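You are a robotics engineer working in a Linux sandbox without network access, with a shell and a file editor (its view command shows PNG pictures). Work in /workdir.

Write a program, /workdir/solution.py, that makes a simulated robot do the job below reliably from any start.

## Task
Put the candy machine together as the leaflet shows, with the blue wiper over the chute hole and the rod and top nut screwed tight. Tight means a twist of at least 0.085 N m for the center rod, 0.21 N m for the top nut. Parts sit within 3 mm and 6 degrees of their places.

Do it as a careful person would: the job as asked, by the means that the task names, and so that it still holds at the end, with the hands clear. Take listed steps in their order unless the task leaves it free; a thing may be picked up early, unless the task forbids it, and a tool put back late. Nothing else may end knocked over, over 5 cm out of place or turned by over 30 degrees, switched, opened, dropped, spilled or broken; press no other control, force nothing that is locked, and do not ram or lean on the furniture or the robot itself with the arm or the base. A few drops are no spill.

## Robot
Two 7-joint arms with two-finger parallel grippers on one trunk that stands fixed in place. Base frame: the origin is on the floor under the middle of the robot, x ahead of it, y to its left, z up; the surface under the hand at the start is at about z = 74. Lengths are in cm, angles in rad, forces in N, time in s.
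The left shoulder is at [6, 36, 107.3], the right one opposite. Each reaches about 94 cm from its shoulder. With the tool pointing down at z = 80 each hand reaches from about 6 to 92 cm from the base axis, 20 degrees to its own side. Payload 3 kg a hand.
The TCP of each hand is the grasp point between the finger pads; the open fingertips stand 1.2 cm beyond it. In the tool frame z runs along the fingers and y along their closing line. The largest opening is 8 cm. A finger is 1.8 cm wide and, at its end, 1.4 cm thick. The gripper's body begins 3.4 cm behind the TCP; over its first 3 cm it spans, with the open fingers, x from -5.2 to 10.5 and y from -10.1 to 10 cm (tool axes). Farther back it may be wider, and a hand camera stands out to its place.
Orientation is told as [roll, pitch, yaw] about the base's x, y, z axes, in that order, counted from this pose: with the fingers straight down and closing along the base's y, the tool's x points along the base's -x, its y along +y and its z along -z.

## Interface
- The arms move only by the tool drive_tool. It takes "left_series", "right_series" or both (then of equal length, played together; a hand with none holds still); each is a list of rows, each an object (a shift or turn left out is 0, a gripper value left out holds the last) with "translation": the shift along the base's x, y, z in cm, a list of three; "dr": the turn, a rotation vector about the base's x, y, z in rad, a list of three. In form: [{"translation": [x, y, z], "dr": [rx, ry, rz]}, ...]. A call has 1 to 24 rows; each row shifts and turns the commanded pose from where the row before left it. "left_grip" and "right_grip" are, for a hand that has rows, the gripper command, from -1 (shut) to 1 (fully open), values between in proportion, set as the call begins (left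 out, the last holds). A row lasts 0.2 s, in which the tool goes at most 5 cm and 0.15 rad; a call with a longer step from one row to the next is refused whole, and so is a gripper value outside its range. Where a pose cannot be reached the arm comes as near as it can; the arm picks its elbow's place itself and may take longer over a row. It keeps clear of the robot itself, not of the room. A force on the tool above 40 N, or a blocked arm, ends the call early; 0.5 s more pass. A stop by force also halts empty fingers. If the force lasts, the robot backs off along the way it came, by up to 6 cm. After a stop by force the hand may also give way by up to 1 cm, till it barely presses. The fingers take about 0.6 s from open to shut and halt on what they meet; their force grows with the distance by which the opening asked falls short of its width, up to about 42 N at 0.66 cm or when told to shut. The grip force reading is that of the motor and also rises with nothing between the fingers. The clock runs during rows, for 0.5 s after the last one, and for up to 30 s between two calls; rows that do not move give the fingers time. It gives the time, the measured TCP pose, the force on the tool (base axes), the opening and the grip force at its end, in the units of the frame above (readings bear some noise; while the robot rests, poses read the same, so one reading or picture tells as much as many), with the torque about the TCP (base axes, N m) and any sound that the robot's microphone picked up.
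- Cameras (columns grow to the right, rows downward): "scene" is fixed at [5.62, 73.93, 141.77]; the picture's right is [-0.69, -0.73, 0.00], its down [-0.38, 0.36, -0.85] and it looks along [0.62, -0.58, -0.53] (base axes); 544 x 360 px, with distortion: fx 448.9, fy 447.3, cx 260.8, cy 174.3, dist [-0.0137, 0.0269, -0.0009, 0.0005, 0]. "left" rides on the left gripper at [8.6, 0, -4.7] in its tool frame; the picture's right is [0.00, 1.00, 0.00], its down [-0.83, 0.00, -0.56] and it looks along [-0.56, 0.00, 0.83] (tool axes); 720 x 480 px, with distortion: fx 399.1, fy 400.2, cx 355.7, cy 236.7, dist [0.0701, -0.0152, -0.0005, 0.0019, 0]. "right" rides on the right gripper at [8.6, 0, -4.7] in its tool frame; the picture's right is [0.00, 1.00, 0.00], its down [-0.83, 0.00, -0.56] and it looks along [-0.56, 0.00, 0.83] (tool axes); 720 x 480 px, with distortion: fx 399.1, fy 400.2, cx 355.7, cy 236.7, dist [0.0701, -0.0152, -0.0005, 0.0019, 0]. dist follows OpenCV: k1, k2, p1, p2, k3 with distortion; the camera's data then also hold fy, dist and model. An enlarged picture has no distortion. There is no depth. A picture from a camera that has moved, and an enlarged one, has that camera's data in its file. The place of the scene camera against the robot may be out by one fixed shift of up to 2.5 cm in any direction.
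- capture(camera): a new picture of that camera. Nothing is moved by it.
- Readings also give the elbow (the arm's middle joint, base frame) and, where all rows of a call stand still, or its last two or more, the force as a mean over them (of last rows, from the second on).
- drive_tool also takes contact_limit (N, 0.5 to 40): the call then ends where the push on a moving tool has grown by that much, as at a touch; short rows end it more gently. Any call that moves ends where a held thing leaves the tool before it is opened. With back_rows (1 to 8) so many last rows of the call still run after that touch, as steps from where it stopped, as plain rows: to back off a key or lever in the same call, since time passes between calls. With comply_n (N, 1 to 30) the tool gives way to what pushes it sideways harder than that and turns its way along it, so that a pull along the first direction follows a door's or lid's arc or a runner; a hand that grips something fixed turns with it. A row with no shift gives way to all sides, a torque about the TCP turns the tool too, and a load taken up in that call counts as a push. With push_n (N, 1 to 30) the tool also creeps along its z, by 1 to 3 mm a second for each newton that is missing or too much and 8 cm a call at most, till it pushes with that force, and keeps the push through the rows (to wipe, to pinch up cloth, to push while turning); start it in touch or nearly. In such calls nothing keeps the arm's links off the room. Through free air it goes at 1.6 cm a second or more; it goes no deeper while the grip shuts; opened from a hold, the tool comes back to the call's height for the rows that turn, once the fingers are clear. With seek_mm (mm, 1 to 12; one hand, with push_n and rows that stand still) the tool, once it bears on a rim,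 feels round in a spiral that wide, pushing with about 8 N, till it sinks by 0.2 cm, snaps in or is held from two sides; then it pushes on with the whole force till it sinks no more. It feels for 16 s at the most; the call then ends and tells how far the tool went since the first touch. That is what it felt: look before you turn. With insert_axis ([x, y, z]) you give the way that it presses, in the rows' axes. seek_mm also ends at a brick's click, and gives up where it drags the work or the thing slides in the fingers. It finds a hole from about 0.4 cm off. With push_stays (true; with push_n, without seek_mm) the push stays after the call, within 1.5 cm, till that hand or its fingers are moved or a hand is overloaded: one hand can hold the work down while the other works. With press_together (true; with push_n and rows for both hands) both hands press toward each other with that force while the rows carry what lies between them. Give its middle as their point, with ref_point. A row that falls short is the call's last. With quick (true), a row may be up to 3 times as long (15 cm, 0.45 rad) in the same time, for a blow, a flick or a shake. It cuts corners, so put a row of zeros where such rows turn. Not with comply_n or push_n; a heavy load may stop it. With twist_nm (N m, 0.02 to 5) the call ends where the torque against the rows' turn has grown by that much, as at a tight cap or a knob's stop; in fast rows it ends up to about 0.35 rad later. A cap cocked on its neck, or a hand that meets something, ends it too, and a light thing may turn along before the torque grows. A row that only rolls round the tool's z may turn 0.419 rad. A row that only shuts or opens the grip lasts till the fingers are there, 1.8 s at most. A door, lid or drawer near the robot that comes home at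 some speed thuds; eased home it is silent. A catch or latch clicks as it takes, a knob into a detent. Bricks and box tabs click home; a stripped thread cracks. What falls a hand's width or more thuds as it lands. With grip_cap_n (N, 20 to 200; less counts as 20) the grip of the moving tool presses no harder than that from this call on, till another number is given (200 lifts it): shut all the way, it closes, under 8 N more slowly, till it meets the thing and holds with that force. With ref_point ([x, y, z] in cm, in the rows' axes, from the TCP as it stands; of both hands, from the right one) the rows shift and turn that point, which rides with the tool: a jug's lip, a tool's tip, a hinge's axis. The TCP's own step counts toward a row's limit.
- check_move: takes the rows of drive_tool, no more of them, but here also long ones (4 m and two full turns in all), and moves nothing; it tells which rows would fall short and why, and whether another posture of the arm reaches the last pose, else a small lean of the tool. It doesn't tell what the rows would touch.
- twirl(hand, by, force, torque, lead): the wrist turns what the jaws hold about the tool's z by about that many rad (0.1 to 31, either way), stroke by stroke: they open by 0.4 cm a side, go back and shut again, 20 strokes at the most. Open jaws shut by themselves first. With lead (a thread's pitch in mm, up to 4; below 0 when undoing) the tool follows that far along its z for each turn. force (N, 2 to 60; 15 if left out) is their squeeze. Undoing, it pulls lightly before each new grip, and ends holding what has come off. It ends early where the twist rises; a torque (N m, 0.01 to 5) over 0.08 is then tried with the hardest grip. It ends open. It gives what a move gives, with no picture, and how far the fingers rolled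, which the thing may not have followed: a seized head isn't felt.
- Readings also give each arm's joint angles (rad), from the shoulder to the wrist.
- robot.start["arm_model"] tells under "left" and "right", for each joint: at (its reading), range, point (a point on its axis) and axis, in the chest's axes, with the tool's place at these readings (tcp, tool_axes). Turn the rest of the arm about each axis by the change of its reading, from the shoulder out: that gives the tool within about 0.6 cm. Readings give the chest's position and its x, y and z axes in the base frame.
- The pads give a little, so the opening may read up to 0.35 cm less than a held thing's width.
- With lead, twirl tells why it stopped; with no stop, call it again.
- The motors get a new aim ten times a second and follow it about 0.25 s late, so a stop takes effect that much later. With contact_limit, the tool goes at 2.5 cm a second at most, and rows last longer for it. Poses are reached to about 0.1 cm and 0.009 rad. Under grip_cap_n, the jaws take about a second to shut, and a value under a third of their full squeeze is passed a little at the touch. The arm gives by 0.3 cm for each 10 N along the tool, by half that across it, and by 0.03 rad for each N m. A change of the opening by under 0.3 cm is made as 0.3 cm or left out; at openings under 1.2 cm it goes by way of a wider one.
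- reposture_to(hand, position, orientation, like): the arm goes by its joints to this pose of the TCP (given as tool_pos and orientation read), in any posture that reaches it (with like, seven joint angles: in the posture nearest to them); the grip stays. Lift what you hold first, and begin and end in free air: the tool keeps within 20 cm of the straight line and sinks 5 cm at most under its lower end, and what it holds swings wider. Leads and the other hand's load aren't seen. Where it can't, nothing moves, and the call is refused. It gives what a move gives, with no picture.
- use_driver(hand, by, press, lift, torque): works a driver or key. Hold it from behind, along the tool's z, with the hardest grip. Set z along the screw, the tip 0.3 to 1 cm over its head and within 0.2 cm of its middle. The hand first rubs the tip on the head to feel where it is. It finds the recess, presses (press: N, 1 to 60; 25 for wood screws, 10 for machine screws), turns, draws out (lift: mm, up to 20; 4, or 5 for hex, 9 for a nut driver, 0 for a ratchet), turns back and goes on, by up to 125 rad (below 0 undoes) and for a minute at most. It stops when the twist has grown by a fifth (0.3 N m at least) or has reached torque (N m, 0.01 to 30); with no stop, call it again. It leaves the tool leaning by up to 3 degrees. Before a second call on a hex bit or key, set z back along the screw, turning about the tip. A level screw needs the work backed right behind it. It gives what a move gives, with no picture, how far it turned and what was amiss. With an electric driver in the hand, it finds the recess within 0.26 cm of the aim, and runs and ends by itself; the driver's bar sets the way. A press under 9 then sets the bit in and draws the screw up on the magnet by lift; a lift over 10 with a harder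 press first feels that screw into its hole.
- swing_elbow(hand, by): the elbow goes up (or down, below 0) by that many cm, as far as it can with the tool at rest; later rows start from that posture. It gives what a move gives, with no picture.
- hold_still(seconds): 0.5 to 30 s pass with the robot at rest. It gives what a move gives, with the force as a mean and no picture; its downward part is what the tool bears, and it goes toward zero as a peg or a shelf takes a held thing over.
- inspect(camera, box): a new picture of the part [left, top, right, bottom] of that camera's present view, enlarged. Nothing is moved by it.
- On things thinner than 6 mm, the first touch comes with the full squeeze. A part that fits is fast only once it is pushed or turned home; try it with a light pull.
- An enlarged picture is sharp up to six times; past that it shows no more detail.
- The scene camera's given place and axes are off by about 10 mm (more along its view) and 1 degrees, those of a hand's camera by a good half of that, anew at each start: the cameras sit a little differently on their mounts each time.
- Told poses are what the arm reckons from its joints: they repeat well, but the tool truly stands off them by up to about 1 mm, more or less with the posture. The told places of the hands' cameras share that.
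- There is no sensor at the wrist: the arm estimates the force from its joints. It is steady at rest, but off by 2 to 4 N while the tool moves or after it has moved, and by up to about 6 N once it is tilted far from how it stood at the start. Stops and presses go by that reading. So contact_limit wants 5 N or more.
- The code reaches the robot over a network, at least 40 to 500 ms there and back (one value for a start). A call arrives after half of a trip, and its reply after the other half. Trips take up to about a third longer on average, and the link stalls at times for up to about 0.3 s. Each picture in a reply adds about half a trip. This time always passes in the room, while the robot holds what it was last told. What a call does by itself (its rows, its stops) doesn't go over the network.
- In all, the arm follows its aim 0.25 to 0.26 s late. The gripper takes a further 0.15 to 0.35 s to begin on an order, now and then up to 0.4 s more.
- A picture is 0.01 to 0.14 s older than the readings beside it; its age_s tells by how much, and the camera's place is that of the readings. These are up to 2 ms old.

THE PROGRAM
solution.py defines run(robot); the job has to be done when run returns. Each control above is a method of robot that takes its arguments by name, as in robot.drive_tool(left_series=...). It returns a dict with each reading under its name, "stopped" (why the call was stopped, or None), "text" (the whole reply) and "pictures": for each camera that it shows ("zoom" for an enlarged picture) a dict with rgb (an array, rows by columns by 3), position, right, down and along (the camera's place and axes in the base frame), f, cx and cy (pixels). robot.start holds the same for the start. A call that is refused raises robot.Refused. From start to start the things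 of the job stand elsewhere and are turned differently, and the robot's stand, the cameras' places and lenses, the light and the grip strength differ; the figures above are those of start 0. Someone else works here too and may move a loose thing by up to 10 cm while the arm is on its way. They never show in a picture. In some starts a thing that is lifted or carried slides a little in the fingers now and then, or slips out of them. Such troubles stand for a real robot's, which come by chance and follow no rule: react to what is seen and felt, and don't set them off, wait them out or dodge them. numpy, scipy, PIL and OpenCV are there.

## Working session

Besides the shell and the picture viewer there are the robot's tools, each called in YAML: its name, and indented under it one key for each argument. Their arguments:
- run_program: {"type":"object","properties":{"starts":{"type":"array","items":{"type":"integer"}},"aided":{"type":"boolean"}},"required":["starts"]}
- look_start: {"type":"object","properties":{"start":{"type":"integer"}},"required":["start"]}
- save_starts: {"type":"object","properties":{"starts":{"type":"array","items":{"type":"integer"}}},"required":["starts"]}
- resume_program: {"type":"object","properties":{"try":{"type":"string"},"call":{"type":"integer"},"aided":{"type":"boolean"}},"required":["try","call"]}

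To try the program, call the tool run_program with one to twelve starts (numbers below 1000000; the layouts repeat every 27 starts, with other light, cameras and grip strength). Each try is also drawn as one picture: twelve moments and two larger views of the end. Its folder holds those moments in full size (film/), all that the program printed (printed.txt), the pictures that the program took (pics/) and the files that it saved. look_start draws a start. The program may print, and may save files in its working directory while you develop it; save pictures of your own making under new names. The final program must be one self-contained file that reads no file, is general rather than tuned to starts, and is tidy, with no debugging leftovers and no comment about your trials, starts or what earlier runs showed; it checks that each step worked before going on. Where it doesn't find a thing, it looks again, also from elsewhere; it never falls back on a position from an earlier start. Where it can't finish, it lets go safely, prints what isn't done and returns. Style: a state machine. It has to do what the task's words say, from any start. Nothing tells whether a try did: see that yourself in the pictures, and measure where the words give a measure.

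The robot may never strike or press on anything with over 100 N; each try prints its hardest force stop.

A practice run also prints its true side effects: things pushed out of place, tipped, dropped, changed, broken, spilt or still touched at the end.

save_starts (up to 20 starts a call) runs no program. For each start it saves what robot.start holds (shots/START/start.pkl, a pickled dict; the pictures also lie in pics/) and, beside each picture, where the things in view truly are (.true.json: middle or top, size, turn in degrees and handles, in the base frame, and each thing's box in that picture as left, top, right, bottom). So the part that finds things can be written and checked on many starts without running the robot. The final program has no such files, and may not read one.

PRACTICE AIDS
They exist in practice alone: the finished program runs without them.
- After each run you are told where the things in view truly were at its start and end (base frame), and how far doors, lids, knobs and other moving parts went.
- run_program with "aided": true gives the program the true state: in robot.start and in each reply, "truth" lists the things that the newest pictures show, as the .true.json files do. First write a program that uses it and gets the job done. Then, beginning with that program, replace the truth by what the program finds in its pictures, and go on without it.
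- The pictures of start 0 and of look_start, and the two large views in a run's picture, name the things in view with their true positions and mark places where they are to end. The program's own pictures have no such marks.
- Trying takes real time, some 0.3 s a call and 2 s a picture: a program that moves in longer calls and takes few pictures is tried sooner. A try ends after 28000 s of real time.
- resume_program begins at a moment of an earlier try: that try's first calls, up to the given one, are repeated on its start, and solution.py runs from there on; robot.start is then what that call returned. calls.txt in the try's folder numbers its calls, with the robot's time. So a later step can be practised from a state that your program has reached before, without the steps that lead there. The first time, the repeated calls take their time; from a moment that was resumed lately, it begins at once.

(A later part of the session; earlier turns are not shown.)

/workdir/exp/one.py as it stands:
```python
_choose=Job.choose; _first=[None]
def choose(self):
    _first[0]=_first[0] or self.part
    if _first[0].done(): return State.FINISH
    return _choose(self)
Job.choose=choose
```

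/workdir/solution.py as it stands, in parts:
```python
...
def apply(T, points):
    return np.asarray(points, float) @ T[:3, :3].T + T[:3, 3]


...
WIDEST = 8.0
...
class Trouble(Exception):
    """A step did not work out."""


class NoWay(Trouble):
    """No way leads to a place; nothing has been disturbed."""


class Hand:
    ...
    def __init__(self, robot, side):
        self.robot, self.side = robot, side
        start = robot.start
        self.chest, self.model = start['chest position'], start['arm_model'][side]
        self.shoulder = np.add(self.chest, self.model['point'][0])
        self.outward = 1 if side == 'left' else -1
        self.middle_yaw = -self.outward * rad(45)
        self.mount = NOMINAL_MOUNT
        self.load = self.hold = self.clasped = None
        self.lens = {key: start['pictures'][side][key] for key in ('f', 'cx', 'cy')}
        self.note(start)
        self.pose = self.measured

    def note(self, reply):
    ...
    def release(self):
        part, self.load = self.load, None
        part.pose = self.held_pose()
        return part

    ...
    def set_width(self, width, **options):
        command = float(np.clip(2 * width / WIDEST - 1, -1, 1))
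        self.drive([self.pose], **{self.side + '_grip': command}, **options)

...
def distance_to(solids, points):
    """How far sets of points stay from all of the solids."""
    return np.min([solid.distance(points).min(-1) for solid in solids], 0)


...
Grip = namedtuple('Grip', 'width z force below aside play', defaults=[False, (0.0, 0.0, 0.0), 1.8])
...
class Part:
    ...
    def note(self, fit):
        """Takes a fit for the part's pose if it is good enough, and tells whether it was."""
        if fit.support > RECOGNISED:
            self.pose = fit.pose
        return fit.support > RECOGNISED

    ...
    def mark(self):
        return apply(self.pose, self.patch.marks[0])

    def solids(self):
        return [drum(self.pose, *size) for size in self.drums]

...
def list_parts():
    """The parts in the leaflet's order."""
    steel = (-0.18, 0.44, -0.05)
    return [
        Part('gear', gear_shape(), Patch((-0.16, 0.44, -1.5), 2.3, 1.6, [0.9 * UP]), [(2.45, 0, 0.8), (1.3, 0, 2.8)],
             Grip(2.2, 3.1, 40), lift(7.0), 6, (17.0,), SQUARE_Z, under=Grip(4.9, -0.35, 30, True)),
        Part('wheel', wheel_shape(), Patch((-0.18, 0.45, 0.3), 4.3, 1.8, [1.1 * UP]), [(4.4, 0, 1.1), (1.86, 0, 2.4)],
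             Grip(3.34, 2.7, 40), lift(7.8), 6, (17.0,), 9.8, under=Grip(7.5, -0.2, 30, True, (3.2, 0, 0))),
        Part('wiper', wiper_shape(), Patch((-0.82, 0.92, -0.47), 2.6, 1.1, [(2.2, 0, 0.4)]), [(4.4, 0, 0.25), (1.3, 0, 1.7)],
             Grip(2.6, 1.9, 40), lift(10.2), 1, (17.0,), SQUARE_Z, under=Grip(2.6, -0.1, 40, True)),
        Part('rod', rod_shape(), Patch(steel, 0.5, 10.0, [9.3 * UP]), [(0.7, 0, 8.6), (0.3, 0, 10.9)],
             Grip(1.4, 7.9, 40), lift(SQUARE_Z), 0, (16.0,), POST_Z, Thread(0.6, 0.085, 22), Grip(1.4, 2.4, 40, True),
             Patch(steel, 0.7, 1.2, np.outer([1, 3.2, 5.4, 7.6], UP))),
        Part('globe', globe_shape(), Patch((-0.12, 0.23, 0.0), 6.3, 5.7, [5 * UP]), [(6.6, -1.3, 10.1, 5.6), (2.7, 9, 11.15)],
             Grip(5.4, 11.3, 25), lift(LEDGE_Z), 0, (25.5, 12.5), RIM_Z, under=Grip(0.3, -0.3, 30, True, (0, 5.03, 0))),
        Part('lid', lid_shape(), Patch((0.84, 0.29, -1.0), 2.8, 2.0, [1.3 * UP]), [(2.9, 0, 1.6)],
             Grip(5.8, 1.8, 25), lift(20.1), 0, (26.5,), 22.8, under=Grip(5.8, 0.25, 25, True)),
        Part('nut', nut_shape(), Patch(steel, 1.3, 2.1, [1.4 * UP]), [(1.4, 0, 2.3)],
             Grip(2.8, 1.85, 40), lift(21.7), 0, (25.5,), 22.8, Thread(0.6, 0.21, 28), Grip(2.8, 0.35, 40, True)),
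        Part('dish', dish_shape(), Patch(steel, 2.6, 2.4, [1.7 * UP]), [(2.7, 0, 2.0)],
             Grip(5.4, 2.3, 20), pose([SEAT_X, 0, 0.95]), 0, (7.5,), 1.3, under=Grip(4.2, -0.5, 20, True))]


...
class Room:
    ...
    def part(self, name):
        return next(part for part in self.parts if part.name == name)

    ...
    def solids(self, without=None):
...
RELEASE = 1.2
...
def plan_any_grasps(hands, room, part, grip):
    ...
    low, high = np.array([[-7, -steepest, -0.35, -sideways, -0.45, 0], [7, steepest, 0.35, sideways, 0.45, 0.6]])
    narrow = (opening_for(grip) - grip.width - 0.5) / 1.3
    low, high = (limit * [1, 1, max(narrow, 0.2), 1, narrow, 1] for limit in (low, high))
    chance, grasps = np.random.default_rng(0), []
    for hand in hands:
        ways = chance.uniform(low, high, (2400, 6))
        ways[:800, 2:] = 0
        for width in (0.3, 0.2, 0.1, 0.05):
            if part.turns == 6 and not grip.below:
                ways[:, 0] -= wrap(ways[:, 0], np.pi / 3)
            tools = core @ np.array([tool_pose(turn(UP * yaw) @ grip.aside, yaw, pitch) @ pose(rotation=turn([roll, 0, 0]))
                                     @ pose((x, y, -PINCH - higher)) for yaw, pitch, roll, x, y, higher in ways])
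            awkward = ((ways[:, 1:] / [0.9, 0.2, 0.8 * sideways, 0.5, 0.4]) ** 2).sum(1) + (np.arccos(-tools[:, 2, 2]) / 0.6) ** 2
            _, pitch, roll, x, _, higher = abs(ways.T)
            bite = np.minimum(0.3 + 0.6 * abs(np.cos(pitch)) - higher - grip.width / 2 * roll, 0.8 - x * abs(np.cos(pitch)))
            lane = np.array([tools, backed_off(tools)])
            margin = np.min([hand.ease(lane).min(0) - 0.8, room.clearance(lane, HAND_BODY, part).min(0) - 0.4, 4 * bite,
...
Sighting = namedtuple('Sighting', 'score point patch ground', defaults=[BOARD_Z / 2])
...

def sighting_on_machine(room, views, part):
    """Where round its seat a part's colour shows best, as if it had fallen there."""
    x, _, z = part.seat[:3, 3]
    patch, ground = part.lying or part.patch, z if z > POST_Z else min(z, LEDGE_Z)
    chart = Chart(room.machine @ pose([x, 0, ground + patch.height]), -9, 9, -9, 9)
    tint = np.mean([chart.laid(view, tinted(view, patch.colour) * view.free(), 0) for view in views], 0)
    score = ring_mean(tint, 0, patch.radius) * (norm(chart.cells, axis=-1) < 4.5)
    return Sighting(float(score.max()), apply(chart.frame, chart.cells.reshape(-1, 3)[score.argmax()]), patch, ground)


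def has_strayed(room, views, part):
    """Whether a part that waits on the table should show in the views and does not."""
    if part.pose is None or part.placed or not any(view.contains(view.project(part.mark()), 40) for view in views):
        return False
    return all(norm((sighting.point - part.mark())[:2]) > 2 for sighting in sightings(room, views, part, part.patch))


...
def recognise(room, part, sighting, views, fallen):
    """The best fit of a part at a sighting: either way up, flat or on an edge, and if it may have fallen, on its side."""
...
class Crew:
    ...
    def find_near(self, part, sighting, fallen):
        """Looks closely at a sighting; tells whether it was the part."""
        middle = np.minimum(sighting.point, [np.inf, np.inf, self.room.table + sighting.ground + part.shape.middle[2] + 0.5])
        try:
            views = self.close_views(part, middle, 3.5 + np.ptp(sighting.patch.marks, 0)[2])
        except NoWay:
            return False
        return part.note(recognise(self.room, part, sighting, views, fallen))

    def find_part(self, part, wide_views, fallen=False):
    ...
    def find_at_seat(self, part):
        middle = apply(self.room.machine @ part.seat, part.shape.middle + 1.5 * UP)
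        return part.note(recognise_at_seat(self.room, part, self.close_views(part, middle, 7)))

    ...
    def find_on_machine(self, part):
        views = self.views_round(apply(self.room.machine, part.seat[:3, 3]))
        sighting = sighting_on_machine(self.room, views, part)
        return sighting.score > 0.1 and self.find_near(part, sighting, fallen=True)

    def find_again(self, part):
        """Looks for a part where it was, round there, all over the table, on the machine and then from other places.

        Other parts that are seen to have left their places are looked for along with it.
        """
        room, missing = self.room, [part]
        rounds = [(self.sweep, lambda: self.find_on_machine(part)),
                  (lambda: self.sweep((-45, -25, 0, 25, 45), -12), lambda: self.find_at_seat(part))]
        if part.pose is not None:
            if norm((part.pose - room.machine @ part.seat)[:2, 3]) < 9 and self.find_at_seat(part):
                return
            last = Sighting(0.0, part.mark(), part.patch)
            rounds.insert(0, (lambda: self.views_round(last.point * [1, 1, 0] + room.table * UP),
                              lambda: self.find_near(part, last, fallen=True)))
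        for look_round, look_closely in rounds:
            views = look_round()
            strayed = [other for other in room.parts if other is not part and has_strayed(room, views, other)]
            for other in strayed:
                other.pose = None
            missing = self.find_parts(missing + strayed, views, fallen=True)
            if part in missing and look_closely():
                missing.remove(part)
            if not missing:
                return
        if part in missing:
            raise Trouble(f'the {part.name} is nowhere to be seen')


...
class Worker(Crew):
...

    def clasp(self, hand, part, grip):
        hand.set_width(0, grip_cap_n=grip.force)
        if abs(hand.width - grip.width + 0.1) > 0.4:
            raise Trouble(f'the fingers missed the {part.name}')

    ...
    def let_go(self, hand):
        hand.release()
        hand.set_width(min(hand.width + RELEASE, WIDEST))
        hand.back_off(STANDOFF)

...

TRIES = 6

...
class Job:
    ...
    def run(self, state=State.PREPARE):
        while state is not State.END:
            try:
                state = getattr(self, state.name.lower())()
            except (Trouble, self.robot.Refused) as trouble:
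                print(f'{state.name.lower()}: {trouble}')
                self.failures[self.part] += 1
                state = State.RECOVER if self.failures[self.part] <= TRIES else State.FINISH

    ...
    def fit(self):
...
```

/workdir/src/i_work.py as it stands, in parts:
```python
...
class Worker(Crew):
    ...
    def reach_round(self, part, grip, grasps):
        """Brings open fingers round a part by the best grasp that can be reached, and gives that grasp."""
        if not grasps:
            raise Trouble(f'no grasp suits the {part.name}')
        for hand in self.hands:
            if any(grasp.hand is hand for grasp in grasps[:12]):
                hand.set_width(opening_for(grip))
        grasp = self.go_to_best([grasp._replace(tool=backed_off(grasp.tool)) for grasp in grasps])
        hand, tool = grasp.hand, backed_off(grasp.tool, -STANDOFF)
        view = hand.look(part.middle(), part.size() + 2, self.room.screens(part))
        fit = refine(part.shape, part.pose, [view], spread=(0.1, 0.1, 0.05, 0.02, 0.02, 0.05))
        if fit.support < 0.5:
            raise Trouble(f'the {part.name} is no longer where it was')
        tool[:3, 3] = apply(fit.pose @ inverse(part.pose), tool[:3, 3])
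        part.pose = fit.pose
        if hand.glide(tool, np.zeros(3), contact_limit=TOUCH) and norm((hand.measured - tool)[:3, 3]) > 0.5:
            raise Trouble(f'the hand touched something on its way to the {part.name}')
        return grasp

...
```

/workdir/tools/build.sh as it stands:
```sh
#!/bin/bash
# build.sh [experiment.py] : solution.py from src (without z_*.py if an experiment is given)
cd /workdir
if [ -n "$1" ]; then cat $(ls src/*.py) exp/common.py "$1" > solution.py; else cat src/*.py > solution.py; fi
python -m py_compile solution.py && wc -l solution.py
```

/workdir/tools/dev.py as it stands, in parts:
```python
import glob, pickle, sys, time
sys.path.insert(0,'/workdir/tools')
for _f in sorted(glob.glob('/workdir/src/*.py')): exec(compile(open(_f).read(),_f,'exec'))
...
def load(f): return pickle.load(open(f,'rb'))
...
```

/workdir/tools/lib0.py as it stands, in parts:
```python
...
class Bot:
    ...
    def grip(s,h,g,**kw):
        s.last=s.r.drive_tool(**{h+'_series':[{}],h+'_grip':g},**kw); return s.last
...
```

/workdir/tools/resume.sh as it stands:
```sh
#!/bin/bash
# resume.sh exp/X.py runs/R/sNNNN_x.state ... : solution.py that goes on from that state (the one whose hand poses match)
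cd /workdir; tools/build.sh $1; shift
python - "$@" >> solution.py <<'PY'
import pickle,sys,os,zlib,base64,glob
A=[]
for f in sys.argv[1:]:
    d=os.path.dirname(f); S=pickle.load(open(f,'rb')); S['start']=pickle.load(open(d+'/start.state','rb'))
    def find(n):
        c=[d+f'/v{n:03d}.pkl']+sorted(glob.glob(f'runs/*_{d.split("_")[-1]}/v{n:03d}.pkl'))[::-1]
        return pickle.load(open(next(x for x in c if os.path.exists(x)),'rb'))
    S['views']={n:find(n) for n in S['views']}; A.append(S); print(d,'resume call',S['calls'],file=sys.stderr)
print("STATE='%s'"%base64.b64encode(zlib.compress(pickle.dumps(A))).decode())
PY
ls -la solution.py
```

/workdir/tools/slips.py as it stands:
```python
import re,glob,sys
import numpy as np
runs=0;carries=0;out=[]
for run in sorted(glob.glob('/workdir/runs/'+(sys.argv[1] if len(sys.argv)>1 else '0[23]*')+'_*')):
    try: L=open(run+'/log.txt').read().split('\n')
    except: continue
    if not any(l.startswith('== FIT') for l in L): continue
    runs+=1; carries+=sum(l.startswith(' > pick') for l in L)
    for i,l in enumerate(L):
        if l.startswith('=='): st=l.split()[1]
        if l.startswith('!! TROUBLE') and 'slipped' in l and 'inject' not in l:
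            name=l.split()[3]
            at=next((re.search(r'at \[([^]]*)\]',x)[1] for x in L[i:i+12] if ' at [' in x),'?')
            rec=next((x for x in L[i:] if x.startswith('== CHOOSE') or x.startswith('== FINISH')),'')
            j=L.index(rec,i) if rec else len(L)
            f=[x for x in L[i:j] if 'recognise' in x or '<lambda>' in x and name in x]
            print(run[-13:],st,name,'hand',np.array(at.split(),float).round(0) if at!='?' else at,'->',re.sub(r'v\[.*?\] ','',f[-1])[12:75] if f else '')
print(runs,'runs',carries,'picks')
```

```bash
cd /workdir; python tools/slips.py | cut -c1-220 | tail -30; grep -v "^  >\|swing_elbow\|machine\| go True" runs/039_start210/log.txt | awk '/== BRING_OUT|== SET_DOWN|== PASS/{p=1} /== LOCATE|== FIND|== RECOVER|== FIT/{p=0} p||/recognise.*s=0.[6-9]|TROUBLE|SOUND/' | cut -c1-170 | sed 's/M=\[[^]]*\]//; s/contact_limit/cl/' | grep -v "drive[349] cl=7.0.*\]  $" | head -36
```

```text
s/022_start27 PICK gear hand [ 59. -19.  79.] -> gear s=0.89 [ 57.584 -18.535  74.618] lean 15.1@-178 yaw -18.6 
s/022_start27 SET_DOWN nut hand [57.  5. 90.] -> 
s/022_start35 FIT gear hand [ 55. -20. 106.] -> 
s/022_start43 FIT wiper hand [ 71. -19.  91.] -> wiper s=0.90 [ 65.31  -25.74   75.017] lean 13.2@179 yaw 163.0 
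s/025_start26 FIT wheel hand [ 75. -10.  90.] -> wheel s=0.94 [ 75.209 -10.575  74.859] lean 0.0@34 yaw -9.9  (1
s/025_start26 FIT globe hand [ 73.  33. 109.] -> globe s=0.99 [75.787 36.834 74.942] lean 0.1@-83 yaw 2.1  (2.6s
/031_start105 FIT gear hand [76. -4. 91.] -> nut s=0.96 [ 62.429 -19.351  74.787] lean 2.7@-67 yaw -4.6  (34
/031_start105 SET_DOWN wiper hand [ 73. -17.  92.] -> wiper s=0.91 [ 80.735 -18.655  74.114] lean 11.4@-44 yaw 86.0  
/031_start106 FIT globe hand [74. 45. 99.] -> globe s=1.07 [73.989 45.247 74.813] lean 0.1@34 yaw -0.3  (5.3s
/031_start106 PICK globe hand [75. 45. 92.] -> globe s=1.05 [73.774 43.774 74.84 ] lean 0.1@-96 yaw 0.5  (5.5s
031_start5006 PICK wheel hand [ 61. -13.  79.] -> wheel s=0.95 [ 60.767 -13.098  74.963] lean 0.2@65 yaw 19.0  (4
s/031_start86 FIT wiper hand [72. -1. 93.] -> wiper s=0.91 [65.229 -3.187 74.203] lean 12.5@84 yaw -141.2  (5
s/031_start86 FIT dish hand [64.  5. 78.] -> dish s=0.94 [60.617  2.809 74.517] lean 16.8@-142 yaw 7.8  (1.7
s/031_start99 FIT wiper hand [76. -2. 92.] -> wiper s=0.90 [77.378 -5.79  74.867] lean 1.6@-3 yaw 153.6  (6.1
/032_start202 PICK gear hand [72. -0. 83.] -> gear s=0.85 [73.635 -0.124 74.797] lean 0.6@64 yaw 29.2  (2.3s)
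/032_start210 PASS_OVER gear hand [ 59.  18. 106.] -> lid s=0.96 [78.177 34.646 74.882] lean 0.0@-34 yaw -4.2  (1.3s)
/032_start210 PICK wiper hand [ 82. -18.  82.] -> wiper s=0.91 [ 81.883 -19.002  74.376] lean 16.0@-6 yaw 135.8  
/034_start301 SET_DOWN gear hand [ 77. -14.  93.] -> gear s=0.89 [ 70.535 -12.336  77.439] lean 124.1@-140 yaw -94.3
/034_start301 BRING_OUT gear hand [ 71. -12.  83.] -> gear s=0.85 [68.427 -8.839 77.335] lean 124.0@-72 yaw 17.8  (10
/034_start323 PICK nut hand [ 79. -22.  78.] -> nut s=0.97 [ 78.848 -22.338  74.956] lean 0.1@53 yaw -0.8  (4.6
/039_start210 BRING_OUT wiper hand [ 88. -18.  81.] -> wiper s=0.88 [ 87.618 -17.365  76.035] lean 154.7@-156 yaw 25.0
51 runs 417 picks
  recognise wiper v[98, 99] s=0.92 [ 89.705 -16.241  75.642] lean 179.5@-140 yaw 61.2  (35.0s)
== BRING_OUT wiper call 574 t=919
 > pick wiper
 > reach_round wiper
    r drive1 right_grip=0.10000000000000009 c575 t=950 at [ 80.95 -11.95  94.6 ] w=4.42 g=0 F=[ 1.1 -0.6  0.5]  e=-12 off [ 0.04 -0.04 -0.04]  
    r drive18  c577 t=955 at [ 86.58 -19.65  80.69] w=4.42 g=0 F=[-0.7  0.6  5.2]  e=-7 off [ 0.02 -0.01  0.02]  
    r drive1  c579 t=957 at [ 86.56 -19.66  80.66] w=4.42 g=0 F=[-0.9  0.8  5.4]  e=-7 off [ 0.   -0.02 -0.01]  
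  refine wiper v[100] s=0.91 [ 89.689 -16.216  75.696] lean 179.6@-161 yaw 61.0 d [-0.016  0.025  0.054] r [ 0.2 -0.1 -0.2] (0.2s)
    r drive1 right_grip=-1.0 grip_cap_n=40 c586 t=967 at [ 88.73 -16.83  75.88] w=2.49 g=31 F=[0.3 0.  3.3]  e=-8 off [0.06 0.01 0.  ]  
 > lift_clear
    r drive5 cl=15 c587 t=968 at [ 88.69 -16.84  77.39] w=2.49 g=31 F=[-0.1  0.3  2.1]  e=-8 off [0.02 0.   0.01]  
!! TROUBLE the wiper slipped out of the fingers
  recognise wiper v[106, 107] s=0.88 [ 87.618 -17.365  76.035] lean 154.7@-156 yaw 25.0  (29.8s)
== BRING_OUT wiper call 621 t=1016
 > pick wiper
 > reach_round wiper
    r drive1 right_grip=0.10000000000000009 c622 t=1048 at [ 79.39 -22.08  94.6 ] w=4.39 g=0 F=[ 0.  -0.8  0.5]  e=-6 off [-0.04 -0.02 -0.04]  
    r drive6  c624 t=1050 at [ 85.21 -18.74  81.69] w=4.39 g=0 F=[ 0. -1.  1.]  e=-8 off [ 0.02 -0.   -0.04]  
  refine wiper v[108] s=0.88 [ 87.482 -17.41   76.185] lean 155.0@-156 yaw 23.4 d [-0.136 -0.045  0.15 ] r [-0.5 -0.6 -1.3] (0.2s)
    r drive1 right_grip=-1.0 grip_cap_n=40 c631 t=1060 at [ 86.87 -17.96  76.26] w=2.52 g=31 F=[-0.6 -0.7  3. ]  e=-8 off [-0.04 -0.03  0.04]  
 > lift_clear
    r drive5 cl=15 c632 t=1062 at [ 86.91 -17.91  77.68] w=2.52 g=31 F=[ 0.  -0.2 -0.5]  e=-8 off [ 0.    0.02 -0.04]  
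    r drive4  c633 t=1063 at [ 85.97 -18.31  81.51] w=2.52 g=31 F=[ 0.4 -0.5  0.7]  e=-8 off [-0.02  0.03 -0.04]  
  refine wiper v[109] s=0.40 [ 86.564 -17.785  81.424] lean 154.4@-155 yaw 23.5 d [-0.018 -0.025 -0.009] r [-0.3  0.4  0.2] (0.1s)
  search wiper v[109] s=0.67 [ 86.701 -17.695  81.515] lean 157.7@-149 yaw 24.5 d [0.12  0.065 0.081] r [-0.6 -3.5  2. ] (1.1s)
  search wiper v[109] s=0.81 [ 86.693 -17.956  81.391] lean 150.7@-152 yaw 23.2 d [ 0.112 -0.196 -0.043] r [-3.2  3.1  0.7] (1.3s)
== PASS_OVER wiper call 635 t=1064
 > pass_over
    l drive1 left_grip=0.10000000000000009 c636 t=1070 at [ 58.99  33.9  115.26] w=4.44 g=0 F=[1.5 0.3 1.2]  e=-0 off [-0.   -0.08 -0.04]  
    r drive16  c638 t=1074 at [ 58.94 -34.11 115.3 ] w=2.52 g=31 F=[0.3 0.3 0.7]  e=-0 off [-0.05 -0.09  0.  ]  
    r drive26  c641 t=1081 at [ 55.4    0.11 103.7 ] w=2.52 g=31 F=[-0.8  4.9  2.6]  e=-11 off [-0.02  0.01 -0.05]  
  refine wiper v[110] s=0.88 [ 56.037  -0.001 104.346] lean 90.0@105 yaw 15.0 d [0.066 0.009 0.093] r [ 0.1 -0.1 -0.3] (0.2s)
  search wiper v[110] s=0.90 [ 56.041  -0.001 104.349] lean 90.0@105 yaw 15.0 d [0.07  0.009 0.096] r [ 0.6 -2.2 -0.3] (1.0s)
    l drive21  c645 t=1089 at [ 56.79   7.5  102.84] w=4.44 g=0 F=[-5.8  0.4 -2. ]  e=-3 off [ 0.08 -0.03 -0.01]  
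    l drive10 cl=7.0 c646 t=1092 at [ 55.85   3.22 103.92] w=4.44 g=0 F=[-5.   0.4 -1.1]  e=-4 off [ 0.01 -0.04 -0.05]  
    l drive1 left_grip=-1.0 grip_cap_n=40 c650 t=1097 at [ 55.57   1.83 104.39] w=2.50 g=31 F=[-5.1 -0.2  0.4]  e=-4 off [ 0.06 -0.08  0.04]  
```

```bash
cd /workdir; grep -n "def wheel_shape" -A22 src/b_models.py; grep -n "def pads_shape" -A22 src/b_models.py; python - <<'EOF'
import sys; sys.path.insert(0,'/workdir/tools'); from ed import *
sub('e_room','under=Grip(7.5, -0.2, 30, True, (3.2, 0, 0))','under=Grip(3.4, -0.55, 30, True, (0, 2.75, 0), 0.8)')
sub('f_plan','if part.turns == 6 and not grip.below:','if part.turns == 6 and (any(grip.aside) or not grip.below):')
sub('h_crew','< 9 and self.find_at_seat(part):','< 9 and (self.find_at_seat(part) or self.find_on_machine(part)):')
sub('d_hand','''    """A step did not work out."""
''','''    """A step did not work out. It uses up so many tries."""
    tries = 1
''')
sub('d_hand','''class NoWay(Trouble):''','''class Lost(Trouble):
    """A thing was looked for everywhere in vain."""
    tries = 4


class NoWay(Trouble):''')
sub('h_crew',"raise Trouble(f'the {part.name} is nowhere","raise Lost(f'the {part.name} is nowhere")
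sub('j_job','TRIES = 6','TRIES = 10')
sub('j_job','self.failures[self.part] += 1',"self.failures[self.part] += getattr(trouble, 'tries', 1)")
EOF
tools/resume.sh exp/one.py runs/032_start211/s0308_find_wheel.state 2>/dev/null; echo "TRIES=3" >> solution.py
```

```text
43:def wheel_shape():
44-    shape = turned([(0, 0), (4.4, 0), (4.4, 1.1), (1.853, 1.1), (1.853, 2.395), (0, 2.395)],
45-                   [1, 2, 3, 4], [1, 3], 0.2, keyed=True)
46-    for centre in polygon(3.095, 6):
47-        shape.prism(polygon(0.98, 24, 0, centre), -1, 3, solid=False)
48-        shape.rim(0.977, 0, centre)
49-        shape.rim(0.977, 1.1, centre)
50-    shape.spacing = 0.1
51-    hole = hexagon(2.307)
52-    shape.prism(hole, -1, 3, solid=False)
53-    shape.outline(hole, 0)
54-    shape.outline(hole, 2.395)
55-    shape.uprights(hole, 0, 2.395)
56-    return shape
57-
58-
59-def wiper_shape():
60-    """The hub stands on the z axis and the fan points along x."""
61-    shape = turned([(0, 0), (1.3, 0), (1.3, 1.7), (0, 1.7)], [2], [1], 0.1, keyed=True)
62-    shape.radius = 4.4
63-    half = 1.043
64-    shape.prism([(0, 0)] + [4.39 * heading(a)[:2] for a in np.linspace(-half, half, 20)], 0, 0.24)
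65-    shape.prism(square(0.77), -1, 3, solid=False)
160:def pads_shape(width):
161-    """The edges of the two dark finger pads in the tool frame, at an opening."""
162-    shape = Shape(6.0, 0.6, None, 0.05, keyed=True)
163-    for side in (-1, 1):
164-        for a, b in (((0.862, 0.949, -0.45), (0.862, 0.949, 0.85)), ((0.89, 0.1, -0.55), (0.89, 0.8, -0.55)),
165-                     ((-0.89, 0.1, -0.54), (-0.89, 0.72, -0.54)), ((0.72, 0.1, 1.097), (0.72, 0.8, 1.097)),
166-                     ((0.7, 0.804, -0.583), (-0.7, 0.804, -0.583)), ((-0.35, 0, -0.53), (-0.78, 0, -0.53))):
167-            shape.line(*((np.array(p) + [0, width / 2, 0]) * [1, side, 1] for p in (a, b)))
168-    return shape
169-
170-
171-def fingers_shape(width):
172-    """The room that the fingers take up in the tool frame, for what they hide."""
173-    shape = Shape(width / 2 + 3.5, 1.4)
174-    shape.middle = np.zeros(3)
175-    for side in (-1, 1):
176-        for z0, z1, half, inner, outer in ((-0.65, 1.28, 0.95, -0.04, 1.55), (-1.6, -0.6, 1.05, 0.6, 2.1),
177-                                           (-3.5, -1.6, 1.15, 0.6, 2.9)):
178-            shape.prism(box(-half, half, side * (width / 2 + inner), side * (width / 2 + outer)), z0, z1)
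179-    return shape
180-
181-
182-MACHINE = machine_shape()
2497 solution.py
-rw-r--r-- 1 agent agent 2505344 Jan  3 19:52 solution.py
```

resume_program:
  try: "032_start211"
  call: 308

```text
start 211: the program ran to its end; ended at 1191 s after 254 calls; force stops 1, the hardest at 46 N; side effects: none; picture: runs/040_start211/film.png
truly, at the start (base frame, cm): drive gear middle [63.8, -23.8, 76.1], turned -7.0 degrees; portion wheel middle [76.6, -18.5, 76.1], turned 129.0 degrees; wiper middle [63.5, -41.0, 75.5], turned 121.0 degrees; globe middle [71.8, 37.8, 80.5], turned 51.0 degrees; globe lid middle [82.5, 18.6, 75.7], turned 21.0 degrees; catch dish middle [66.7, 18.1, 75.7], turned 158.0 degrees; center rod middle [79.8, -37.3, 80.3], turned 0.0 degrees; top nut middle [86.8, -45.8, 75.1], turned 82.0 degrees
truly, at the end (base frame, cm): drive gear middle [79.0, 0.2, 82.4], turned 30.0 degrees; portion wheel middle [79.1, 0.2, 83.0], turned -149.0 degrees; wiper middle [63.5, -41.0, 75.5], turned 121.0 degrees; globe middle [71.8, 37.8, 80.5], turned 51.0 degrees; globe lid middle [82.5, 18.6, 75.7], turned 21.0 degrees; catch dish middle [66.7, 18.1, 75.7], turned 158.0 degrees; center rod middle [79.8, -37.3, 80.3], turned 0.0 degrees; top nut middle [86.8, -45.8, 75.1], turned 82.0 degrees; globe board middle [76.6, 31.9, 74.4], turned -86.0 degrees; wheel board middle [74.8, -26.3, 75.1], turned -90.0 degrees
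truly, parts that move: candy machine handle turns from -720 (shut) to 720 (open) degrees: -720 at the start, -720 to -719.7 on the way, -719.7 at the end
fit: the left hand was stopped on its way: it fell short
not done: the wiper is not in its place
not done: the rod is not in its place
not done: the globe is not in its place
not done: the lid is not in its place
not done: the nut is not in its place
not done: the dish is not in its place
```

```bash
cd /workdir; grep -v "^  >\|machine" runs/040_start211/log.txt | awk '/== BRING_OUT|== SET_DOWN|== PASS|== FIT|== RECOV|== PICK/{p=1} /== LOCATE|== FIND|== CHECK/{p=0} p||/recognise.*s=0.[6-9]|TROUBLE|SOUND/' | cut -c1-200 | sed 's/M=\[[^]]*\]//; s/contact_limit/cl/; s/\[.stops so.*//' | grep -v "drive[0-9]* cl=7.0.*\]  *$" | head -62
```

```text
  recognise wheel v[59, 60] s=0.95 [ 73.758 -16.914  77.22 ] lean 179.9@85 yaw -3.0  (22.0s)
== PICK wheel call 357 t=695
== BRING_OUT wheel call 357 t=695
 > pick wheel
 > reach_round wheel
    r drive1 right_grip=0.050000000000000044 c358 t=727 at [ 76.97 -23.5   97.18] w=4.24 g=0 F=[ 1.2  0.1 -0.2]  e=-5 off [-0.05 -0.03  0.03]  
    r drive10  c360 t=730 at [ 71.36 -15.49  83.72] w=4.24 g=0 F=[2.  0.6 0.1]  e=-11 off [-0.07 -0.03 -0.05]  
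    r go True [ 71.4 -15.5  83.8] lean 0 yaw 57 off 0.09 swing 8 j=[ 0.5  0.7 -0.2  1.7  0.2  0.8 -0.8]
  refine wheel v[61] s=0.95 [ 73.714 -16.94   77.316] lean 179.8@-74 yaw -3.0 d [-0.044 -0.026  0.096] r [-0.2 -0.  -0. ] (0.4s)
    r drive1 right_grip=-1.0 grip_cap_n=30 c367 t=745 at [ 71.41 -15.43  77.91] w=3.43 g=26 F=[ 1.8  0.5 -0.3]  e=-11 off [-0.06  0.01  0.05]  
 > lift_clear
    r drive5 cl=15 c368 t=746 at [ 71.44 -15.42  79.37] w=3.43 g=26 F=[ 2.2  1.  -1.6]  e=-11 off [-0.03  0.02  0.01]  
    r drive4  c369 t=748 at [ 71.37 -15.43  83.33] w=3.43 g=26 F=[ 2.   1.1 -1.3]  e=-10 off [-0.09  0.03 -0.03]  
  refine wheel v[62] s=0.90 [ 73.584 -16.855  82.736] lean 179.7@-44 yaw -2.7 d [-0.09   0.084  0.006] r [-0.1 -0.3  0.3] (0.3s)
  search wheel v[62] s=0.90 [ 73.583 -16.854  82.736] lean 179.7@-45 yaw -2.7 d [-0.091  0.085  0.006] r [-0.1 -0.3  0.3] (1.2s)
== PASS_OVER wheel call 371 t=749
 > pass_over
    l drive1 left_grip=0.2849999999999999 c372 t=753 at [ 58.93  33.97 115.37] w=5.18 g=0 F=[ 2.2 -1.6  1.1]  e=-0 off [-0.06 -0.04  0.08]  
    r drive13  c374 t=757 at [ 58.91 -34.03 115.31] w=3.43 g=26 F=[ 1.4  0.8 -2.1]  e=0 off [-0.08 -0.04  0.02]  
    r go True [ 59.  -34.  115.3] lean 6 yaw 25 off 0.09 swing 1 j=[ 0.4 -0.  -0.3  1.9 -0.   1.4 -0.4]
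    r drive18  c376 t=762 at [ 49.96  -0.67 106.95] w=3.43 g=26 F=[ 2.1 -0.2 -1.4]  e=-4 off [-0.04 -0.07  0.04]  
    r go True [ 50.   -0.6 106.9] lean 91 yaw -1 off 0.09 swing 2 j=[ 0.6  0.1 -0.2  2.4  1.9  1.4 -0.9]
  refine wheel v[63] s=0.89 [ 49.978  -0.064 104.33 ] lean 89.9@90 yaw 0.2 d [ 0.026 -0.007 -0.   ] r [-0.  0.  0.] (0.3s)
  search wheel v[63] s=0.89 [ 49.978  -0.064 104.33 ] lean 89.9@90 yaw 0.2 d [ 0.026 -0.007 -0.   ] r [-0.  0.  0.] (1.4s)
    l drive18  c380 t=770 at [ 50.93   8.55 104.45] w=5.18 g=0 F=[2.2 0.2 2.1]  e=-2 off [-0.08  0.    0.11]  
    l go True [ 51.    8.5 104.3] lean 90 yaw -10 off 0.14 swing 0 j=[ 0.1  0.2  0.   2.3  1.5  1.6 -0.9]
    l drive1 left_grip=-1.0 grip_cap_n=40 c385 t=778 at [ 50.     2.63 104.36] w=3.24 g=38 F=[2.  0.6 1. ]  e=-3 off [-0.05 -0.02  0.03]  
 > let_go
    r drive1 right_grip=0.15749999999999997 c386 t=780 at [ 49.99  -0.67 107.14] w=4.54 g=0 F=[ 1.1 -0.7  5.4]  e=-4 off [-0.01 -0.07  0.23]  
    r drive7  c387 t=781 at [ 49.29  -2.97 107.45] w=4.59 g=0 F=[ 1.  -2.6  2. ]  e=-3 off [-0.68  3.63  0.6 ] STOP stopped in row 7 (right hand): the force on the tool passed its
  refine wheel v[64] s=0.24 [ 49.991  -0.119 104.33 ] lean 89.9@90 yaw 0.3 d [ 0.013 -0.055  0.   ] r [ 0.  -0.1  0. ] (0.2s)
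  search wheel v[64] s=0.22 [ 49.577   0.131 104.38 ] lean 88.9@94 yaw 5.7 d [-0.401  0.195  0.05 ] r [1.  1.2 3.6] (1.2s)
  search wheel v[64] s=0.46 [ 49.549  -1.062 104.519] lean 95.0@105 yaw 6.2 d [-0.429 -0.998  0.189] r [-5.1 -0.1 14.9] (1.8s)
== FIT wheel call 389 t=783
 > carry
    r drive19  c391 t=791 at [ 58.98 -33.77 115.2 ] w=4.62 g=0 F=[ 1.9  0.7 -0.2]  e=-0 off [-0.01  0.22 -0.09]  
    r drive1  c392 t=792 at [ 59.01 -34.05 115.27] w=4.62 g=0 F=[ 1.9  0.  -0.9]  e=0 off [ 0.02 -0.06 -0.02]  
    r go True [ 59.  -34.  115.3] lean 6 yaw 25 off 0.07 swing 1 j=[ 0.3 -0.  -0.3  1.9 -0.   1.4 -0.4]
    l drive26  c394 t=798 at [76.96 -1.81 93.48] w=3.24 g=38 F=[ 2.6 -0.3  1.3]  e=-18 off [-1.87 -1.84  0.68] STOP it fell short 
!! TROUBLE the left hand was stopped on its way: it fell short
== RECOVER wheel call 394 t=798
 > withdraw
 > withdraw
    l drive1 left_grip=-1.0 c395 t=799 at [76.97 -1.77 93.4 ] w=3.24 g=38 F=[ 2.8 -0.2  0.9]  e=-18 off [ 0.01  0.04 -0.08]  
 > lift_clear
    l drive1 cl=15 c396 t=800 at [76.97 -1.77 93.4 ] w=3.24 g=38 F=[ 2.8 -0.3  0.9]  e=-18 off [ 0.01  0.04 -0.08]  
== SET_DOWN wheel call 396 t=800
 > set_down
    l drive10  c398 t=807 at [ 67.04 -11.04  79.55] w=3.24 g=38 F=[ 1.2 -1.2  1.4]  e=-22 off [ 0.    0.05 -0.11]  
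    l go True [ 67.  -11.1  79.7] lean 26 yaw -150 off 0.13 swing 6 j=[ 0.9  1.  -0.2  1.4 -0.4  0.6 -1.6]
    l drive7 cl=7.0 c399 t=809 at [ 67.04 -11.07  78.51] w=3.24 g=38 F=[ 0.8 -2.4  1.3]  e=-23 off [0.   0.02 1.45] STOP stopped in row 6 (left hand): TOUCH 
 > let_go
    l drive1 left_grip=0.1100000000000001 c400 t=810 at [ 67.05 -11.08  78.53] w=4.43 g=0 F=[ 0.8 -1.9  1.3]  e=-23 off [ 0.01 -0.01  0.02]  
    l drive6  c401 t=812 at [ 64.59 -11.82  83.98] w=4.43 g=0 F=[ 2.8 -0.2  0.2]  e=-22 off [-0.03  0.09  0.05]  
  recognise dish v[74, 75] s=0.60 [76.171  4.266 76.447] lean 126.3@107 yaw 23.8  (65.8s)
  recognise wheel v[76, 77] s=0.95 [ 67.681 -10.944  74.737] lean 0.3@-168 yaw -31.2  (8.4s)
  recognise dish v[84, 85] s=0.92 [67.023 18.135 74.708] lean 20.0@-177 yaw 11.6  (3.6s)
  recognise wiper v[86, 87] s=0.88 [ 62.464 -41.858  74.316] lean 13.1@176 yaw 32.4  (8.4s)
== PICK wheel call 515 t=1096
 > pick wheel
 > reach_round wheel
    l drive1 left_grip=0.2849999999999999 c516 t=1107 at [ 59.07  34.04 115.27] w=5.13 g=0 F=[ 2.1 -0.8  0.9]  e=-0 off [ 0.08  0.03 -0.02]  
```

```bash
cd /workdir; grep "recognise\|== \| > find\| > sweep" runs/040_start211/log.txt | cut -c1-110 | head -60; python - <<'EOF'
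import cv2,numpy as np
d='/workdir/runs/040_start211/'
a=[cv2.resize(cv2.imread(d+f),(540,360)) for f in ('k074_dish.jpg','k075_dish.jpg')]
import pickle
b=[cv2.resize(cv2.imdecode(pickle.load(open(d+f'v{n:03d}.pkl','rb'))['png'],1)[:,:,::-1],(540,360)) for n in (68,69)]
cv2.imwrite('/tmp/a.png',np.vstack([np.hstack(a),np.hstack(b)]))
EOF
```

```text
== FIND wheel call 309 t=602
 > find_again wheel
 > find_at_seat wheel
 > find_on_machine wheel
 > find_near wheel
  recognise wheel v[55, 56] s=0.38 [82.917 -1.175 86.266] lean 123.7@-178 yaw -152.6  (83.0s)
 > find_part wheel
 > find_near wheel
  recognise wheel v[59, 60] s=0.95 [ 73.758 -16.914  77.22 ] lean 179.9@85 yaw -3.0  (22.0s)
== CHOOSE wheel call 357 t=695
== PICK wheel call 357 t=695
== BRING_OUT wheel call 357 t=695
== PASS_OVER wheel call 371 t=749
== FIT wheel call 389 t=783
== RECOVER wheel call 394 t=798
== SET_DOWN wheel call 396 t=800
== LOCATE wheel call 401 t=812
 > find_machine
== FIND wheel call 417 t=836
 > find_again wheel
 > find_part dish
 > find_near dish
  recognise dish v[70, 71] s=0.51 [53.749  3.431 75.695] lean 76.9@-1 yaw 33.0  (71.0s)
 > find_near dish
  recognise dish v[72, 73] s=0.42 [55.86  34.229 77.369] lean 108.1@0 yaw -149.3  (60.7s)
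 > find_near dish
  recognise dish v[74, 75] s=0.60 [76.171  4.266 76.447] lean 126.3@107 yaw 23.8  (65.8s)
 > find_part wheel
 > find_near wheel
  recognise wheel v[76, 77] s=0.95 [ 67.681 -10.944  74.737] lean 0.3@-168 yaw -31.2  (8.4s)
 > find_part wiper
 > find_near wiper
  recognise wiper v[78, 79] s=0.40 [66.982 15.98  75.083] lean 171.1@-172 yaw 87.5  (184.9s)
 > sweep
 > find_part dish
 > find_near dish
  recognise dish v[84, 85] s=0.92 [67.023 18.135 74.708] lean 20.0@-177 yaw 11.6  (3.6s)
 > find_part wiper
 > find_near wiper
  recognise wiper v[86, 87] s=0.88 [ 62.464 -41.858  74.316] lean 13.1@176 yaw 32.4  (8.4s)
== CHOOSE wheel call 515 t=1096
== PICK wheel call 515 t=1096
== FIT wheel call 532 t=1131
== CHECK wheel call 552 t=1171
== FINISH wheel call 558 t=1180
```

View /tmp/a.png

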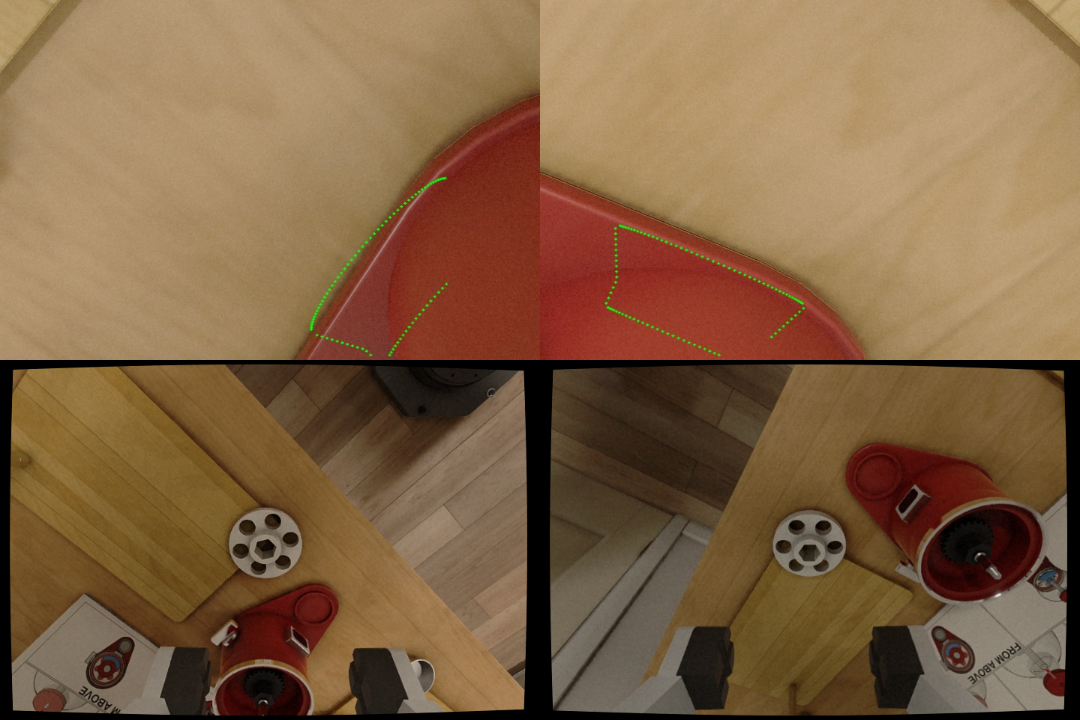

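```bash
cd /workdir; python - <<'EOF'
import sys; sys.path.insert(0,'/workdir/tools'); from ed import *
sub('h_crew','''        return part.note(recognise(self.room, part, sighting, views, fallen))
''','''        fit = recognise(self.room, part, sighting, views, fallen)
        inside_another = distance_to(self.room.solids(part), apply(fit.pose, [part.shape.middle])) < -0.8
        return not inside_another and part.note(fit)
''')
sub('h_crew','''            strayed = [other for other in room.parts if other is not part and has_strayed(room, views, other)]
''','''            strayed = [other for other in room.parts if other is not part and has_strayed(room, views, other)
                       and not self.find_near(other, last_sighting(other), fallen=False)]
''')
sub('h_crew','last = Sighting(0.0, part.mark(), part.patch)','last = last_sighting(part)')
sub('g_find','''def sighting_on_machine(''','''def last_sighting(part):
    return Sighting(0.0, part.mark(), part.patch)


def sighting_on_machine(''')
sub('i_work','''    def clasp(self, hand, part, grip):
''','''    def clasp(self, hand, part, grip):
        hand.opening = hand.width
''')
sub('i_work','''        hand.release()
        hand.set_width(min(hand.width + RELEASE, WIDEST))''','''        hand.release()
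        hand.set_width(min(hand.width + RELEASE, hand.opening))''')
sub('d_hand','''        self.load = self.hold = self.clasped = None
''','''        self.load = self.hold = self.clasped = None
        self.opening = WIDEST
''')
EOF
tools/resume.sh exp/one.py runs/032_start205/s0174_find_gear.state runs/032_start206/s0185_find_gear.state runs/032_start200/s0175_find_gear.state runs/032_start211/s0308_find_wheel.state 2>/dev/null; echo "TRIES=6" >> solution.py
```

```text
2506 solution.py
-rw-r--r-- 1 agent agent 8736108 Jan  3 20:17 solution.py
```

resume_program:
  try: "032_start211"
  call: 308

```text
start 211: the program ran to its end; ended at 1289 s after 271 calls; force stops 1, the hardest at 46 N; side effects: candy wheel on the floor; picture: runs/041_start211/film.png
truly, at the start (base frame, cm): drive gear middle [63.8, -23.8, 76.1], turned -7.0 degrees; portion wheel middle [76.6, -18.5, 76.1], turned 129.0 degrees; wiper middle [63.5, -41.0, 75.5], turned 121.0 degrees; globe middle [71.8, 37.8, 80.5], turned 51.0 degrees; globe lid middle [82.5, 18.6, 75.7], turned 21.0 degrees; catch dish middle [66.7, 18.1, 75.7], turned 158.0 degrees; center rod middle [79.8, -37.3, 80.3], turned 0.0 degrees; top nut middle [86.8, -45.8, 75.1], turned 82.0 degrees
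truly, at the end (base frame, cm): 
truly, parts that move: candy machine handle turns from -720 (shut) to 720 (open) degrees: -719.7 at the start, -719.7 to -719.7 on the way, -719.7 at the end
pass_over: the wheel is not in the fingers as it should be
set_down: the right hand was stopped on its way: stopped in row 1 (left hand): the held thing left the tool; the commanded pose is now the measured one
recover: the wheel slipped out of the fingers
find: the wheel is nowhere to be seen
not done: the wheel is not in its place
not done: the wiper is not in its place
not done: the rod is not in its place
not done: the globe is not in its place
not done: the lid is not in its place
not done: the nut is not in its place
not done: the dish is not in its place
```

resume_program:
  try: "032_start205"
  call: 174

```text
start 205: the program ran to its end; ended at 505 s after 131 calls; force stops 0; side effects: none; picture: runs/042_start205/film.png
truly, at the start (base frame, cm): drive gear middle [63.7, -24.4, 76.0], turned 50.0 degrees; portion wheel middle [66.3, -8.9, 76.1], turned -174.0 degrees; wiper middle [64.6, -36.4, 75.8], turned -123.0 degrees; globe middle [79.4, 46.2, 80.5], turned -167.0 degrees; globe lid middle [83.1, 25.0, 75.7], turned -147.0 degrees; catch dish middle [65.5, 24.7, 75.6], turned 82.0 degrees; center rod middle [79.7, -33.2, 80.3], turned -2.0 degrees; top nut middle [84.7, -28.6, 76.0], turned 24.0 degrees; candy machine base middle [75.8, 5.2, 80.5], turned -90.0 degrees; globe board middle [75.8, 36.8, 74.4], turned -87.0 degrees; candy machine handle middle [79.0, -1.6, 78.1], turned to -720.0 degrees (shut -720.0, open 720.0); wheel board middle [75.1, -22.0, 75.1], turned -92.0 degrees; candy machine leaflet middle [99.5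, 12.7, 87.3], turned -88.0 degrees
truly, at the end (base frame, cm): drive gear middle [79.0, 5.2, 82.4], turned 30.0 degrees; portion wheel middle [66.3, -8.9, 76.1], turned -174.0 degrees; wiper middle [64.6, -36.4, 75.8], turned -123.0 degrees; globe middle [79.4, 46.2, 80.5], turned -167.0 degrees; globe lid middle [83.1, 25.0, 75.7], turned -147.0 degrees; catch dish middle [65.5, 24.7, 75.6], turned 82.0 degrees; center rod middle [79.7, -33.2, 80.3], turned -2.0 degrees; top nut middle [84.7, -28.6, 76.0], turned 24.0 degrees; globe board middle [75.8, 36.8, 74.4], turned -87.0 degrees
truly, parts that move: candy machine handle turns from -720 (shut) to 720 (open) degrees: -720 at the start, -720 to -720 on the way, -720 at the end
not done: the wheel is not in its place
not done: the wiper is not in its place
not done: the rod is not in its place
not done: the globe is not in its place
not done: the lid is not in its place
not done: the nut is not in its place
not done: the dish is not in its place
```

resume_program:
  try: "032_start200"
  call: 175

```text
start 200: the program ran to its end; ended at 496 s after 110 calls; force stops 0; side effects: none; picture: runs/043_start200/film.png
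truly, at the start (base frame, cm): drive gear middle [78.0, -18.7, 76.0], turned -59.0 degrees; portion wheel middle [60.9, -13.2, 76.1], turned -11.0 degrees; wiper middle [58.6, -30.4, 75.6], turned -168.0 degrees; globe middle [61.6, 40.8, 80.5], turned -152.0 degrees; globe lid middle [79.7, 28.0, 75.6], turned -108.0 degrees; catch dish middle [71.3, 27.5, 75.9], turned -97.0 degrees; center rod middle [70.8, -26.7, 80.3], turned -7.0 degrees; top nut middle [69.6, -3.9, 76.0], turned -65.0 degrees; candy machine base middle [70.8, 10.2, 80.5], turned -90.0 degrees; candy machine handle middle [74.0, 3.4, 78.1], turned to -720.0 degrees (shut -720.0, open 720.0); wheel board middle [67.1, -15.2, 75.1], turned -97.0 degrees; globe board middle [69.4, 36.9, 74.4], turned -91.0 degrees; candy machine leaflet middle [94.6, 10.1, 87.3], turned -90.0 degrees
truly, at the end (base frame, cm): drive gear middle [74.0, 10.2, 82.4], turned -29.0 degrees; portion wheel middle [60.9, -13.2, 76.1], turned -11.0 degrees; wiper middle [58.6, -30.4, 75.6], turned -168.0 degrees; globe middle [61.6, 40.8, 80.5], turned -152.0 degrees; globe lid middle [79.7, 28.0, 75.6], turned -108.0 degrees; catch dish middle [71.3, 27.5, 75.9], turned -97.0 degrees; center rod middle [70.8, -26.7, 80.3], turned -7.0 degrees; top nut middle [69.6, -3.9, 76.0], turned -65.0 degrees; globe board middle [69.4, 36.9, 74.4], turned -91.0 degrees
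truly, parts that move: candy machine handle turns from -720 (shut) to 720 (open) degrees: -720 at the start, -720 to -720 on the way, -720 at the end
not done: the wheel is not in its place
not done: the wiper is not in its place
not done: the rod is not in its place
not done: the globe is not in its place
not done: the lid is not in its place
not done: the nut is not in its place
not done: the dish is not in its place
```

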